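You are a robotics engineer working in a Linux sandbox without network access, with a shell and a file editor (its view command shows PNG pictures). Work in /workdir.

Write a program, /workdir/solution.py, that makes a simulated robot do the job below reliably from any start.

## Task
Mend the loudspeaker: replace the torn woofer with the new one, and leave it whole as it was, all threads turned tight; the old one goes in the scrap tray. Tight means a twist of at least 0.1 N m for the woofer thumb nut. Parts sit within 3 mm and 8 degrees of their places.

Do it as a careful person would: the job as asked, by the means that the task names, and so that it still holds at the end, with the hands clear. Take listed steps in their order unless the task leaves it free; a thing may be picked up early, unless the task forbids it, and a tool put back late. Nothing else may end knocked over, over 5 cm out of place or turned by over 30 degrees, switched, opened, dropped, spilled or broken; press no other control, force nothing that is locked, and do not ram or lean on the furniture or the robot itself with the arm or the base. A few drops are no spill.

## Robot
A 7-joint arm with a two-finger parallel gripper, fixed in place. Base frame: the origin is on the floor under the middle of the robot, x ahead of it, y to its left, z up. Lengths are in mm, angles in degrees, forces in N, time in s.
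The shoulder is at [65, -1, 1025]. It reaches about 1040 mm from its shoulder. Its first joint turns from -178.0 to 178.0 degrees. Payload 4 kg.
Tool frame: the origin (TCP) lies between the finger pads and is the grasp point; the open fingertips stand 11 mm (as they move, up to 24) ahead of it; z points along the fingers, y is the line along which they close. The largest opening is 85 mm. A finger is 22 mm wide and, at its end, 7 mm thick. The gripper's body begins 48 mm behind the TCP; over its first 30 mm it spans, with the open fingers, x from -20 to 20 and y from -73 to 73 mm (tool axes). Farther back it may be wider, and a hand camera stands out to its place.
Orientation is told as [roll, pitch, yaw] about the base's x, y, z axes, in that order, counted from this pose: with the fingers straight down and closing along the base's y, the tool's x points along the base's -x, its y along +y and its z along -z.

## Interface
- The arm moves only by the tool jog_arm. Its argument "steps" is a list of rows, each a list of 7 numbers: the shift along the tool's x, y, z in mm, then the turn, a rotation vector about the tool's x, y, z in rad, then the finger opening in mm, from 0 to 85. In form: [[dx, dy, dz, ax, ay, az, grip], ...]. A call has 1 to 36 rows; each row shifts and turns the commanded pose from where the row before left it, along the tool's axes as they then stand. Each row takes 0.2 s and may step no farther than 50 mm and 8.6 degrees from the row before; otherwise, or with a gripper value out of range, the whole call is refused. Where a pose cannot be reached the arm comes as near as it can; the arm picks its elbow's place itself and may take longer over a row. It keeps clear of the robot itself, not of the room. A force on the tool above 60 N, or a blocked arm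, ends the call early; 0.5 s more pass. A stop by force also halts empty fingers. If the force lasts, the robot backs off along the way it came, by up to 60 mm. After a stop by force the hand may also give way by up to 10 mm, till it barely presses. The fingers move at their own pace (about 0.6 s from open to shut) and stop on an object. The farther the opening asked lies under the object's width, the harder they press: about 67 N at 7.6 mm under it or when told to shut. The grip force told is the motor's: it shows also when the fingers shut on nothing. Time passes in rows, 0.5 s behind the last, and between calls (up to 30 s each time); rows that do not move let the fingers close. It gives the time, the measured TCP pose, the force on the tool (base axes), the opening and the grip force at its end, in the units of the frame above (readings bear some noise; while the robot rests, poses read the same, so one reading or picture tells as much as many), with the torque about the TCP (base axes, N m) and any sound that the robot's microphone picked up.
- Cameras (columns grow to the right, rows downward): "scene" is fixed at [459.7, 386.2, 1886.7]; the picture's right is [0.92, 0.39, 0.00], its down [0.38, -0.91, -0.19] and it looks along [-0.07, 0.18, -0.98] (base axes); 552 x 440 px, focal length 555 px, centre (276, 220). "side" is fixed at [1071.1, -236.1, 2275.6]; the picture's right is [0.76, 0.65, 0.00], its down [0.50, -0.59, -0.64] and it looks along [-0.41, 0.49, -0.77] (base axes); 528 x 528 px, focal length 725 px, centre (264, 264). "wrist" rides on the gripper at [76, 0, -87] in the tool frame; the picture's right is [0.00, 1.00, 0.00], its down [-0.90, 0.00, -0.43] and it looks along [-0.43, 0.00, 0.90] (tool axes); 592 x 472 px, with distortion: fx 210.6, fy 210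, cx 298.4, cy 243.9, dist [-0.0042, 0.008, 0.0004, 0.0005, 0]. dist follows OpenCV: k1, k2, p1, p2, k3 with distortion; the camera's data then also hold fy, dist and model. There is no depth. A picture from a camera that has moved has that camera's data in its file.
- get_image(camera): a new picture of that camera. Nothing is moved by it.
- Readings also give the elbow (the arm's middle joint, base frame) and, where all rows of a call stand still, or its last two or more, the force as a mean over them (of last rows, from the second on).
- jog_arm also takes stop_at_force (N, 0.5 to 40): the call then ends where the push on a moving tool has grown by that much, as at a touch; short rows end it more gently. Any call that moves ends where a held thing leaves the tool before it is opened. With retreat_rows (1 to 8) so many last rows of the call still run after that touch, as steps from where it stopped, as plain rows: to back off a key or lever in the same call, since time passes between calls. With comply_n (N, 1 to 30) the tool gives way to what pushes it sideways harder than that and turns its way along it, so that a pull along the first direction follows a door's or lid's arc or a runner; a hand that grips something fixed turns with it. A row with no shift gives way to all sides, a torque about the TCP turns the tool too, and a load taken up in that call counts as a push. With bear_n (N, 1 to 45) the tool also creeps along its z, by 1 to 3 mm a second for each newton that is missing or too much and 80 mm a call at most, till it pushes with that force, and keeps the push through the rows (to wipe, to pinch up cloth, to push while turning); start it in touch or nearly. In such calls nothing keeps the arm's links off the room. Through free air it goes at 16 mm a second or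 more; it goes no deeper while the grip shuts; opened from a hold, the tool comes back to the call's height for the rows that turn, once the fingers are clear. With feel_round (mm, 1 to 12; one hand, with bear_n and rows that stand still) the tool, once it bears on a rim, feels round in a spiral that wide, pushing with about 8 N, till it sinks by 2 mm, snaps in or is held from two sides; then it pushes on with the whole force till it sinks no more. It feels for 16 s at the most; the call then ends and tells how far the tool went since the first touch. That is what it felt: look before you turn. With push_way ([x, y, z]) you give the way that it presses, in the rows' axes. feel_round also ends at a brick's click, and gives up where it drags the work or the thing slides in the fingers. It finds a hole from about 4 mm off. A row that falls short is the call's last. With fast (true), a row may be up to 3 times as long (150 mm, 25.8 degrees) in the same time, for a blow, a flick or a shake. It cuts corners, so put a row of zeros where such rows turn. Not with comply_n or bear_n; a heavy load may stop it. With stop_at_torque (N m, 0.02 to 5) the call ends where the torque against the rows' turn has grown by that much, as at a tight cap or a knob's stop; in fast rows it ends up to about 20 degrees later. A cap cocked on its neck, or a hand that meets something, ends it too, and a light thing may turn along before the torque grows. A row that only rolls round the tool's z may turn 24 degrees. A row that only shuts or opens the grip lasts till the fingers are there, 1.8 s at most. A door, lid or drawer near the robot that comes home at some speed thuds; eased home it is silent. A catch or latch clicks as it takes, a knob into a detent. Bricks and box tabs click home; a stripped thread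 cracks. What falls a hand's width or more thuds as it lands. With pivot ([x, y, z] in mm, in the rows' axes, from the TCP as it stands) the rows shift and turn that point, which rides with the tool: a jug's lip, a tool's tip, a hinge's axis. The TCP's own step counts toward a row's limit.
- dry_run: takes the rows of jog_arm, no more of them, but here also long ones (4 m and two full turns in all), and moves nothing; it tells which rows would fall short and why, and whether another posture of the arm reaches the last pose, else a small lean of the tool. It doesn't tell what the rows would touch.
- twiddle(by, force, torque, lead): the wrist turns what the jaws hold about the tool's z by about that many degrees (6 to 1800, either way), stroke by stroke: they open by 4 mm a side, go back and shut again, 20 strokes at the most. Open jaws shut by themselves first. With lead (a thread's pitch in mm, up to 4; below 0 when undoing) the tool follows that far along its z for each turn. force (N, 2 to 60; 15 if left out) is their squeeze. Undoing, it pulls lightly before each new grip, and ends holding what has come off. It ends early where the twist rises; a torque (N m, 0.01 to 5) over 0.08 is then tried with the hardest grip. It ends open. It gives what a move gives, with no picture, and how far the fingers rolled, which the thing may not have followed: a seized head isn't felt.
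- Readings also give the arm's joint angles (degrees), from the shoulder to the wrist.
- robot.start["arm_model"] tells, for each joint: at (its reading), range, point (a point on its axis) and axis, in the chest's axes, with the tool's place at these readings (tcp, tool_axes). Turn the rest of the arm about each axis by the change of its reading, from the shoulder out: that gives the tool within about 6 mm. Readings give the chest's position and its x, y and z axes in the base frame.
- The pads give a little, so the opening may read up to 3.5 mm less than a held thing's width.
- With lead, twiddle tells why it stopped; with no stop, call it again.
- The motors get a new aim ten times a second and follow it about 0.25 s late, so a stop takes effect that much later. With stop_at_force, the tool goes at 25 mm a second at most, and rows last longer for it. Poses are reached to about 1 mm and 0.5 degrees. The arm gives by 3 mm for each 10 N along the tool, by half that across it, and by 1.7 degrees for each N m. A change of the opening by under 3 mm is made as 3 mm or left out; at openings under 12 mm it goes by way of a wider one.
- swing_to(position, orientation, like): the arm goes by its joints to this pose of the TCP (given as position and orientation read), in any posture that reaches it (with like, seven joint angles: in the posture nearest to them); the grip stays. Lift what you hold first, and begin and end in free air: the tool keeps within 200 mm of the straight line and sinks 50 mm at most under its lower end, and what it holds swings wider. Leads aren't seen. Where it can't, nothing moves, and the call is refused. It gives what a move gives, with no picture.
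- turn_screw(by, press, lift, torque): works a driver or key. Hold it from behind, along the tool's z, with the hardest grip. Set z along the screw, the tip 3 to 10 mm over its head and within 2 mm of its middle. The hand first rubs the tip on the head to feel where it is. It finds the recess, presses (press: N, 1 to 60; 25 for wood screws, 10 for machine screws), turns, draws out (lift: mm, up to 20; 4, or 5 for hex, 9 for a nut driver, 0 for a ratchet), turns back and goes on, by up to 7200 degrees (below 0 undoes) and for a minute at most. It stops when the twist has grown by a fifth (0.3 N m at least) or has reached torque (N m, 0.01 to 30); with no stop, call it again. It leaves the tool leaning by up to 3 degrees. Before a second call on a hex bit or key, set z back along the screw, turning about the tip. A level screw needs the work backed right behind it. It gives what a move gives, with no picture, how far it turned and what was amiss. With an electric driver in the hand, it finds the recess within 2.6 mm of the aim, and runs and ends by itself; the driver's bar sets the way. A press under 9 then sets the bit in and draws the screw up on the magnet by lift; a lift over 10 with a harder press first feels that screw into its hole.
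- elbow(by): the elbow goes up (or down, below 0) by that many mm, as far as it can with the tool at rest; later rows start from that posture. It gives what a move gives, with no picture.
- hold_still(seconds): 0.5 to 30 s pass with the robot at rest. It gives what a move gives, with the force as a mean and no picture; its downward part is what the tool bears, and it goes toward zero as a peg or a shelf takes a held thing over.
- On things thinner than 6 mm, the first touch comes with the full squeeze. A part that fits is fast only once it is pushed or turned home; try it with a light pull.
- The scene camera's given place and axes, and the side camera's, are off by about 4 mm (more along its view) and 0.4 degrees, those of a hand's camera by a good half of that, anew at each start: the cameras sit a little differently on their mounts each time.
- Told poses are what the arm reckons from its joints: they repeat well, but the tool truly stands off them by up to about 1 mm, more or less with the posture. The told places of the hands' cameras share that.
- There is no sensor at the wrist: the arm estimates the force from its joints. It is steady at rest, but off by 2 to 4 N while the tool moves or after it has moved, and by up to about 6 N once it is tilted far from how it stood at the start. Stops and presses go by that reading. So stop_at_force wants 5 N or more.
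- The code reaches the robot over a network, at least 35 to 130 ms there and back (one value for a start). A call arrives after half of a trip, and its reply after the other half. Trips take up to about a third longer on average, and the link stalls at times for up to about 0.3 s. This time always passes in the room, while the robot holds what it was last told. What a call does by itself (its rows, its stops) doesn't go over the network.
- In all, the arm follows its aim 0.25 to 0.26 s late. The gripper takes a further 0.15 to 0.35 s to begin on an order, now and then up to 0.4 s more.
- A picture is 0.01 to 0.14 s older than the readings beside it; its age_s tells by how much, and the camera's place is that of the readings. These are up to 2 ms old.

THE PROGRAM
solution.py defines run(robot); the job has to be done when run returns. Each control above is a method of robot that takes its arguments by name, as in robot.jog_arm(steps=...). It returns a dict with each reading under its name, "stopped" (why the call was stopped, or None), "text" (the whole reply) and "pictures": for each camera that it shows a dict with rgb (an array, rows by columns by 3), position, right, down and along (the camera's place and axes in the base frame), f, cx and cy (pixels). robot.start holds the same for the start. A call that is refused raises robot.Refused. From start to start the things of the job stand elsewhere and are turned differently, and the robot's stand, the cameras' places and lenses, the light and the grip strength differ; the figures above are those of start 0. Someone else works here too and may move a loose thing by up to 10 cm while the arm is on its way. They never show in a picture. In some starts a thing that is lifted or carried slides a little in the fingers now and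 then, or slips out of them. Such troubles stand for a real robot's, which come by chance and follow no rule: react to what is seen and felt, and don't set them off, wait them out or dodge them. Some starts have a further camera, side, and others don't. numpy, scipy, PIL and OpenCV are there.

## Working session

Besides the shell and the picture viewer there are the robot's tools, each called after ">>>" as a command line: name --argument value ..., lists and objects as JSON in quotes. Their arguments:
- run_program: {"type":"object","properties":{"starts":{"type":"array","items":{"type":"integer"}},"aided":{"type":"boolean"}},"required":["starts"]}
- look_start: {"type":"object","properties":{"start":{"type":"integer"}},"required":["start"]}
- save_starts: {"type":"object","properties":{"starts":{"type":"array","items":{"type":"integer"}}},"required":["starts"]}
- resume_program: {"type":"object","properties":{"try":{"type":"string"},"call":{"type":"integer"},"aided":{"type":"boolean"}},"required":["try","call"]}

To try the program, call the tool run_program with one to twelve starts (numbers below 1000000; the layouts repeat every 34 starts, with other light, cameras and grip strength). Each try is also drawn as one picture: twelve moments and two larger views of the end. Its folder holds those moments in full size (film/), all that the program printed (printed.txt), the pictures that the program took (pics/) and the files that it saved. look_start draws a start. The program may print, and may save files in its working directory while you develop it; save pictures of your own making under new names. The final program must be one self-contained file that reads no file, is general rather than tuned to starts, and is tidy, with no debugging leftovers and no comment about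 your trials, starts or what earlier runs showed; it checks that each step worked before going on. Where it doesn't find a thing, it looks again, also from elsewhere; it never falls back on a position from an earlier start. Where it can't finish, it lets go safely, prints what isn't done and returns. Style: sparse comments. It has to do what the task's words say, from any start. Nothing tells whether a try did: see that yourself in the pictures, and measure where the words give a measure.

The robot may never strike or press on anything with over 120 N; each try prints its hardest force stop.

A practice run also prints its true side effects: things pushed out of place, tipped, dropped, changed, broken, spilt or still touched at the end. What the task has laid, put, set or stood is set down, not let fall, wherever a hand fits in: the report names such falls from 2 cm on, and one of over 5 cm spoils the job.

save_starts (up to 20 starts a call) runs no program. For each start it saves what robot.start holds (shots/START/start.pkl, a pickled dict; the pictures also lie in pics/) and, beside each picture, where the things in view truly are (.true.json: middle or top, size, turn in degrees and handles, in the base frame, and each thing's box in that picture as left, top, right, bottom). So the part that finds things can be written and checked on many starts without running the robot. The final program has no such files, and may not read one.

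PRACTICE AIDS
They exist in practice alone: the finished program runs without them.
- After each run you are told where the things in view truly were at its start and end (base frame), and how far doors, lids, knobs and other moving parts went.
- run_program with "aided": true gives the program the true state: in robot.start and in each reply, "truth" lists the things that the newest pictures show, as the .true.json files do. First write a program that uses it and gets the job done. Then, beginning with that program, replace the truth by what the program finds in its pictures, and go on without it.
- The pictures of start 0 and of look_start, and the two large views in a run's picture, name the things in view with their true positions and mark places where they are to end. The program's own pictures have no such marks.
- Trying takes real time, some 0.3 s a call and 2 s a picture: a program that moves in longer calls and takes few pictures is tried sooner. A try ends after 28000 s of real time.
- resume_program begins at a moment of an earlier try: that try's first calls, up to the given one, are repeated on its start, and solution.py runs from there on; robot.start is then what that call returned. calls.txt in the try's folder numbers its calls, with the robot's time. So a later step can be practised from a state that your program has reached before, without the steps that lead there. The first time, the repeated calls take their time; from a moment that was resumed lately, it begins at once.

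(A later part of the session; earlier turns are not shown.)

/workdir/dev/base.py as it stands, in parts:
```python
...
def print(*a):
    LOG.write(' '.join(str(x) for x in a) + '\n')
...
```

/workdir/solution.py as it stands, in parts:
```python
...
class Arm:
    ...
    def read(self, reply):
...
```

View /workdir/dev/ev.png

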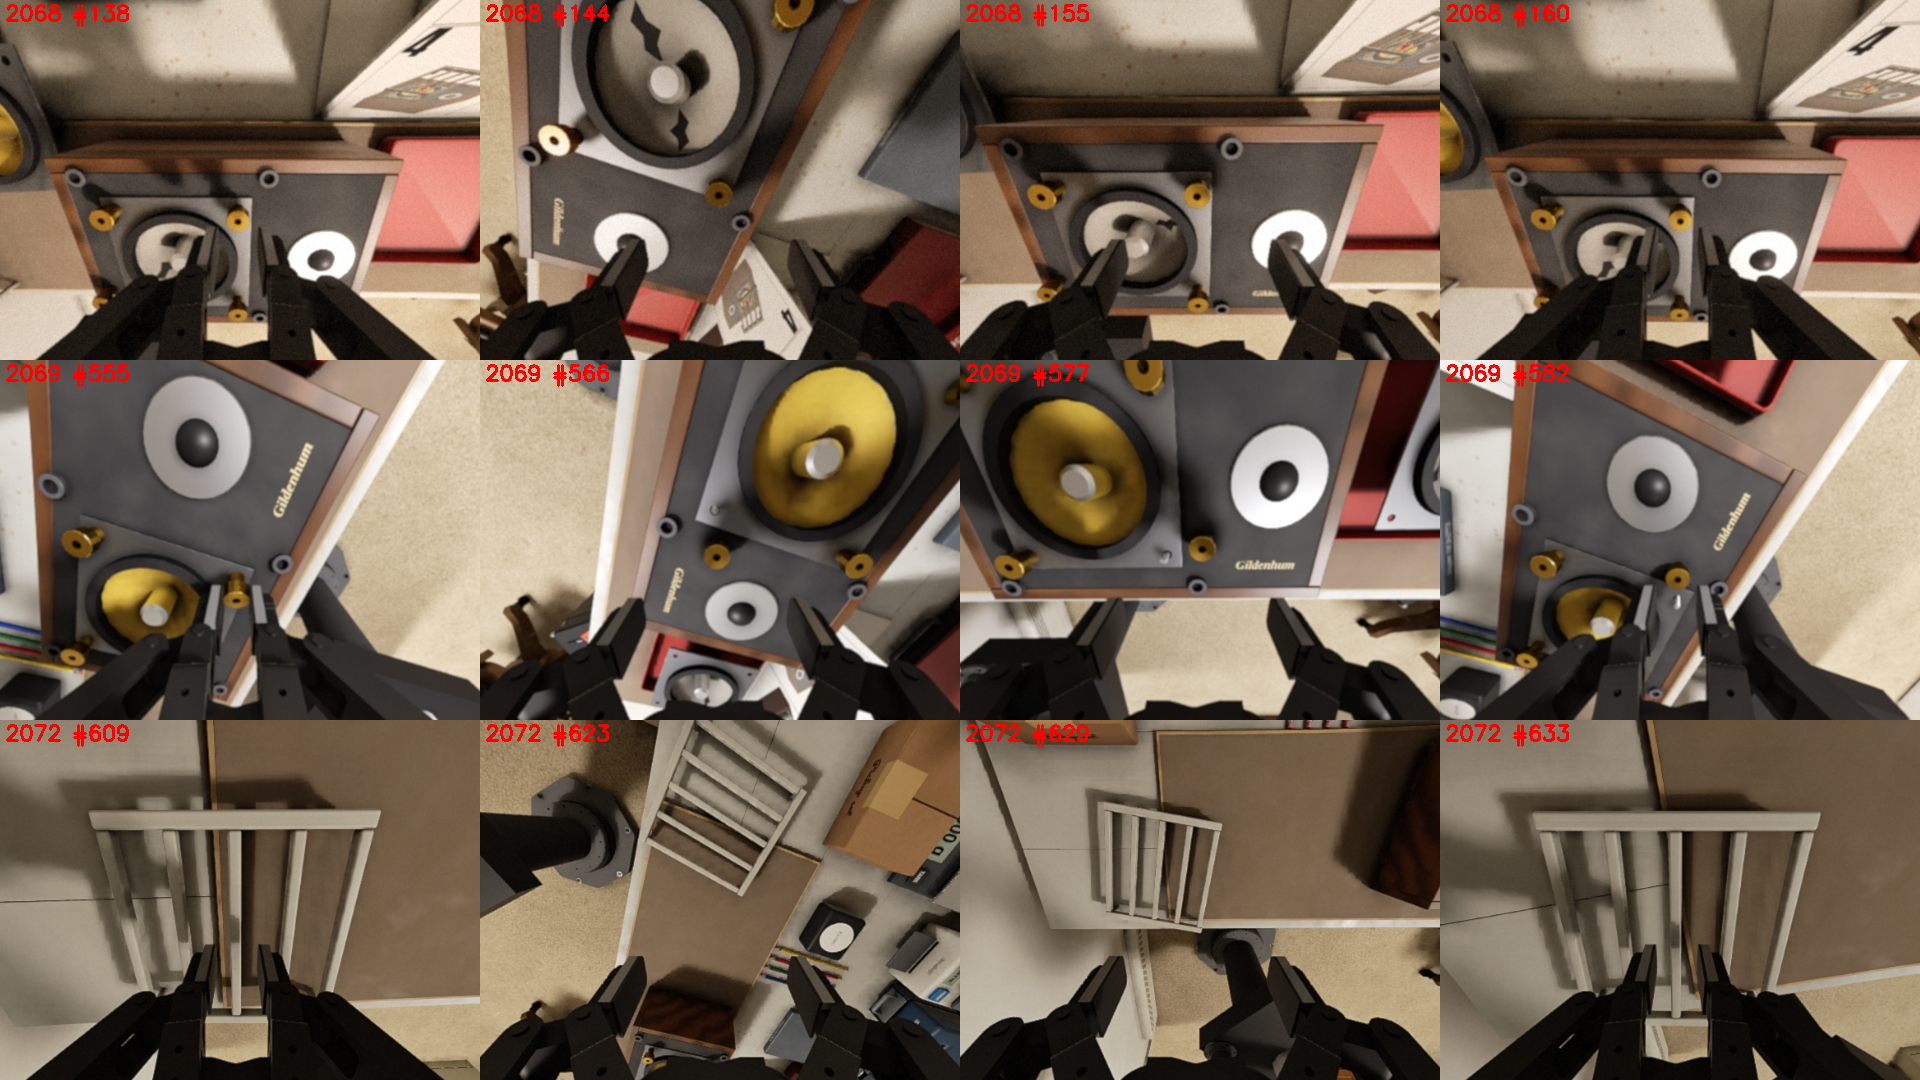

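```bash
cd /workdir && sed -n 486,508p runs/028_start2069/calls.txt | tr '\n' ';'; echo; echo; sed -n 546,563p runs/028_start2072/calls.txt | tr '\n' ';'; echo; echo; awk '/^> fit_guard/{f=1} f' runs/027_start2042/log.txt | grep -v ' fit ' | sed -n 16,36p | cut -c1-130
```

```text
486 1331.3 s hold_still;487 1331.4 s get_image;488 1332.2 s jog_arm;489 1333.3 s jog_arm;490 1335.1 s jog_arm;491 1336.6 s jog_arm;492 1339.0 s jog_arm;493 1339.9 s jog_arm;494 1341.2 s jog_arm;495 1342.3 s hold_still;496 1342.4 s get_image;497 1343.3 s jog_arm;498 1344.5 s jog_arm;499 1345.8 s jog_arm;500 1347.4 s jog_arm;501 1348.6 s jog_arm;502 1349.5 s jog_arm;503 1350.3 s jog_arm;504 1355.4 s jog_arm;505 1357.4 s jog_arm;506 1358.6 s hold_still;507 1358.7 s get_image;508 1359.6 s jog_arm;

546 1525.3 s jog_arm;547 1530.8 s jog_arm;548 1531.9 s hold_still;549 1532.0 s get_image;550 1532.9 s jog_arm;551 1533.9 s jog_arm;552 1535.7 s jog_arm;553 1537.5 s jog_arm;554 1539.0 s jog_arm;555 1541.4 s jog_arm;556 1542.8 s jog_arm;557 1543.6 s jog_arm;558 1544.9 s jog_arm;559 1545.9 s jog_arm;560 1549.3 s jog_arm;561 1550.4 s hold_still;562 1550.5 s get_image;563 1556.5 s jog_arm;

  #535 hol 0 seconds=0.50 t1467 (-393.8 -59.9 44.7 y79.8 t-0.3,0.1) F [0.8, -1.8, 1.0] Tz 0.01 gap 85.2 0.0 j7 27.9 ez1257 
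  #536 PIC wrist
   = spot guard [v v] (-418.3 -55.6 -104.5 y-0.1 t-0.0,0.0) 130.00 -> [(-417.3 -57.1 -100.8 y-180.0 t-3.1,-3.0) 0.60]  
   = find guard (-418.3 -55.6 -104.5 y-0.1 t-0.0,0.0) -> (-417.3 -57.1 -100.8 y-180.0 t-3.1,-3.0)  
  #537 jog 2  t1470 (-393.4 -60.1 94.1 y79.8 t-0.2,0.1) F [0.3, -1.3, -0.9] Tz -0.11 gap 85.2 0.1 j7 30.1 ez1273 
  #538 jog 10  t1472 (-420.7 -53.4 93.7 y-0.0 t-3.0,-3.1) F [0.9, -1.7, 0.4] Tz -0.02 gap 26.4 0.0 j7 -42.6 ez1251 
  #539 jog 12 stop_at_force=15 t1478 (-421.8 -52.9 -21.3 y0.1 t-2.9,-3.0) F [-0.6, -1.6, -1.0] Tz -0.04 gap 26.4 0.0 j7 -46.6 ez12
  #540 hol 0 seconds=0.50 t1479 (-421.7 -52.9 -21.7 y0.1 t-2.9,-3.0) F [-0.5, -1.7, -1.0] Tz -0.04 gap 26.4 0.1 j7 -46.6 ez1221 
  #541 PIC wrist
   = locate (-125.6 -634.0 -814.0 y44.9 t-0.0,0.0) -> None  seen (-417.8 -57.6 -100.8 y-0.2 t-3.1,-3.0)
  #542 jog 1  t1480 (-421.0 -54.3 -35.8 y-0.5 t-3.3,-2.8) F [0.6, -1.1, 0.2] Tz -0.02 gap 26.4 0.1 j7 -47.2 ez1215 
  #543 jog 2  t1481 (-421.2 -54.4 -35.8 y-0.4 t-3.3,-2.8) F [0.6, -1.1, 0.0] Tz -0.02 gap 26.4 0.0 j7 -47.2 ez1215 
  #544 jog 5 stop_at_force=12 t1483 (-419.6 -54.9 -56.4 y-0.4 t-3.3,-2.8) F [-0.4, -2.0, 0.1] Tz -0.04 gap 26.4 0.1 j7 -47.6 ez120
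  #545 jog 1  t1484 (-419.8 -55.0 -56.3 y-0.4 t-3.4,-2.8) F [-0.8, -1.4, 0.6] Tz -0.01 gap 8.1 58.8 j7 -47.6 ez1207 
  #546 jog 9 stop_at_force=40 t1486 (-419.8 -55.4 -36.1 y-0.4 t-3.4,-2.8) F [-1.0, -2.8, -1.8] Tz -0.09 gap 8.1 59.5 j7 -47.1 ez12
   = take (-125.6 -634.0 -814.0 y44.9 t-0.0,0.0) -> None  held (0.0 0.1 -44.6 y0.2 t0.3,-0.2)
  #547 jog 4  t1488 (-419.4 -55.8 71.7 y-0.4 t-3.4,-2.8) F [-0.4, -1.9, -1.7] Tz -0.09 gap 8.1 58.9 j7 -44.3 ez1249 
  #548 jog 15  t1491 (0.3 -0.4 70.6 y-0.5 t-0.2,0.4) F [0.1, -1.6, -0.6] Tz -0.03 gap 8.1 59.1 j7 -9.2 ez1299 
  #549 hol 0 seconds=0.50 t1492 (0.5 -1.1 71.4 y-0.6 t-0.2,0.3) F [-0.4, -0.9, -2.2] Tz 0.02 gap 8.1 58.7 j7 -9.3 ez1300 
  #550 PIC wrist
   = check_grip  -> 3.97  held (0.2 2.5 -47.8 y0.0 t3.3,-0.2)
```

```bash
cd /workdir && md5sum solution.py final_v6.py runs/028_start2077/solution.py && python3 - <<'E'
import ast,re
s=open('solution.py').read(); t=ast.parse(s)
names=[n.name for n in ast.walk(t) if isinstance(n,(ast.FunctionDef,ast.ClassDef))]+[x.id for n in t.body if isinstance(n,ast.Assign) for tg in n.targets for x in ast.walk(tg) if isinstance(x,ast.Name)]+[a.asname or a.name for n in t.body if isinstance(n,(ast.Import,ast.ImportFrom)) for a in n.names]
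print('unused:',[n for n in names if len(re.findall(r'\b'+n+r'\b',s))<2])
print([l.strip() for l in s.split('\n') if 'print(' in l])
E
```

```text
8beae485b317c992c00e22b411d78b0d  solution.py
8beae485b317c992c00e22b411d78b0d  final_v6.py
8beae485b317c992c00e22b411d78b0d  runs/028_start2077/solution.py
unused: ['run']
["print('The old woofer lies in the tray, but could not be stood upright there.')", "print(f'Stopped, {trouble}. Not done:', ', '.join(name for name, _ in steps[i:]))", "print('The loudspeaker is mended.')"]
```

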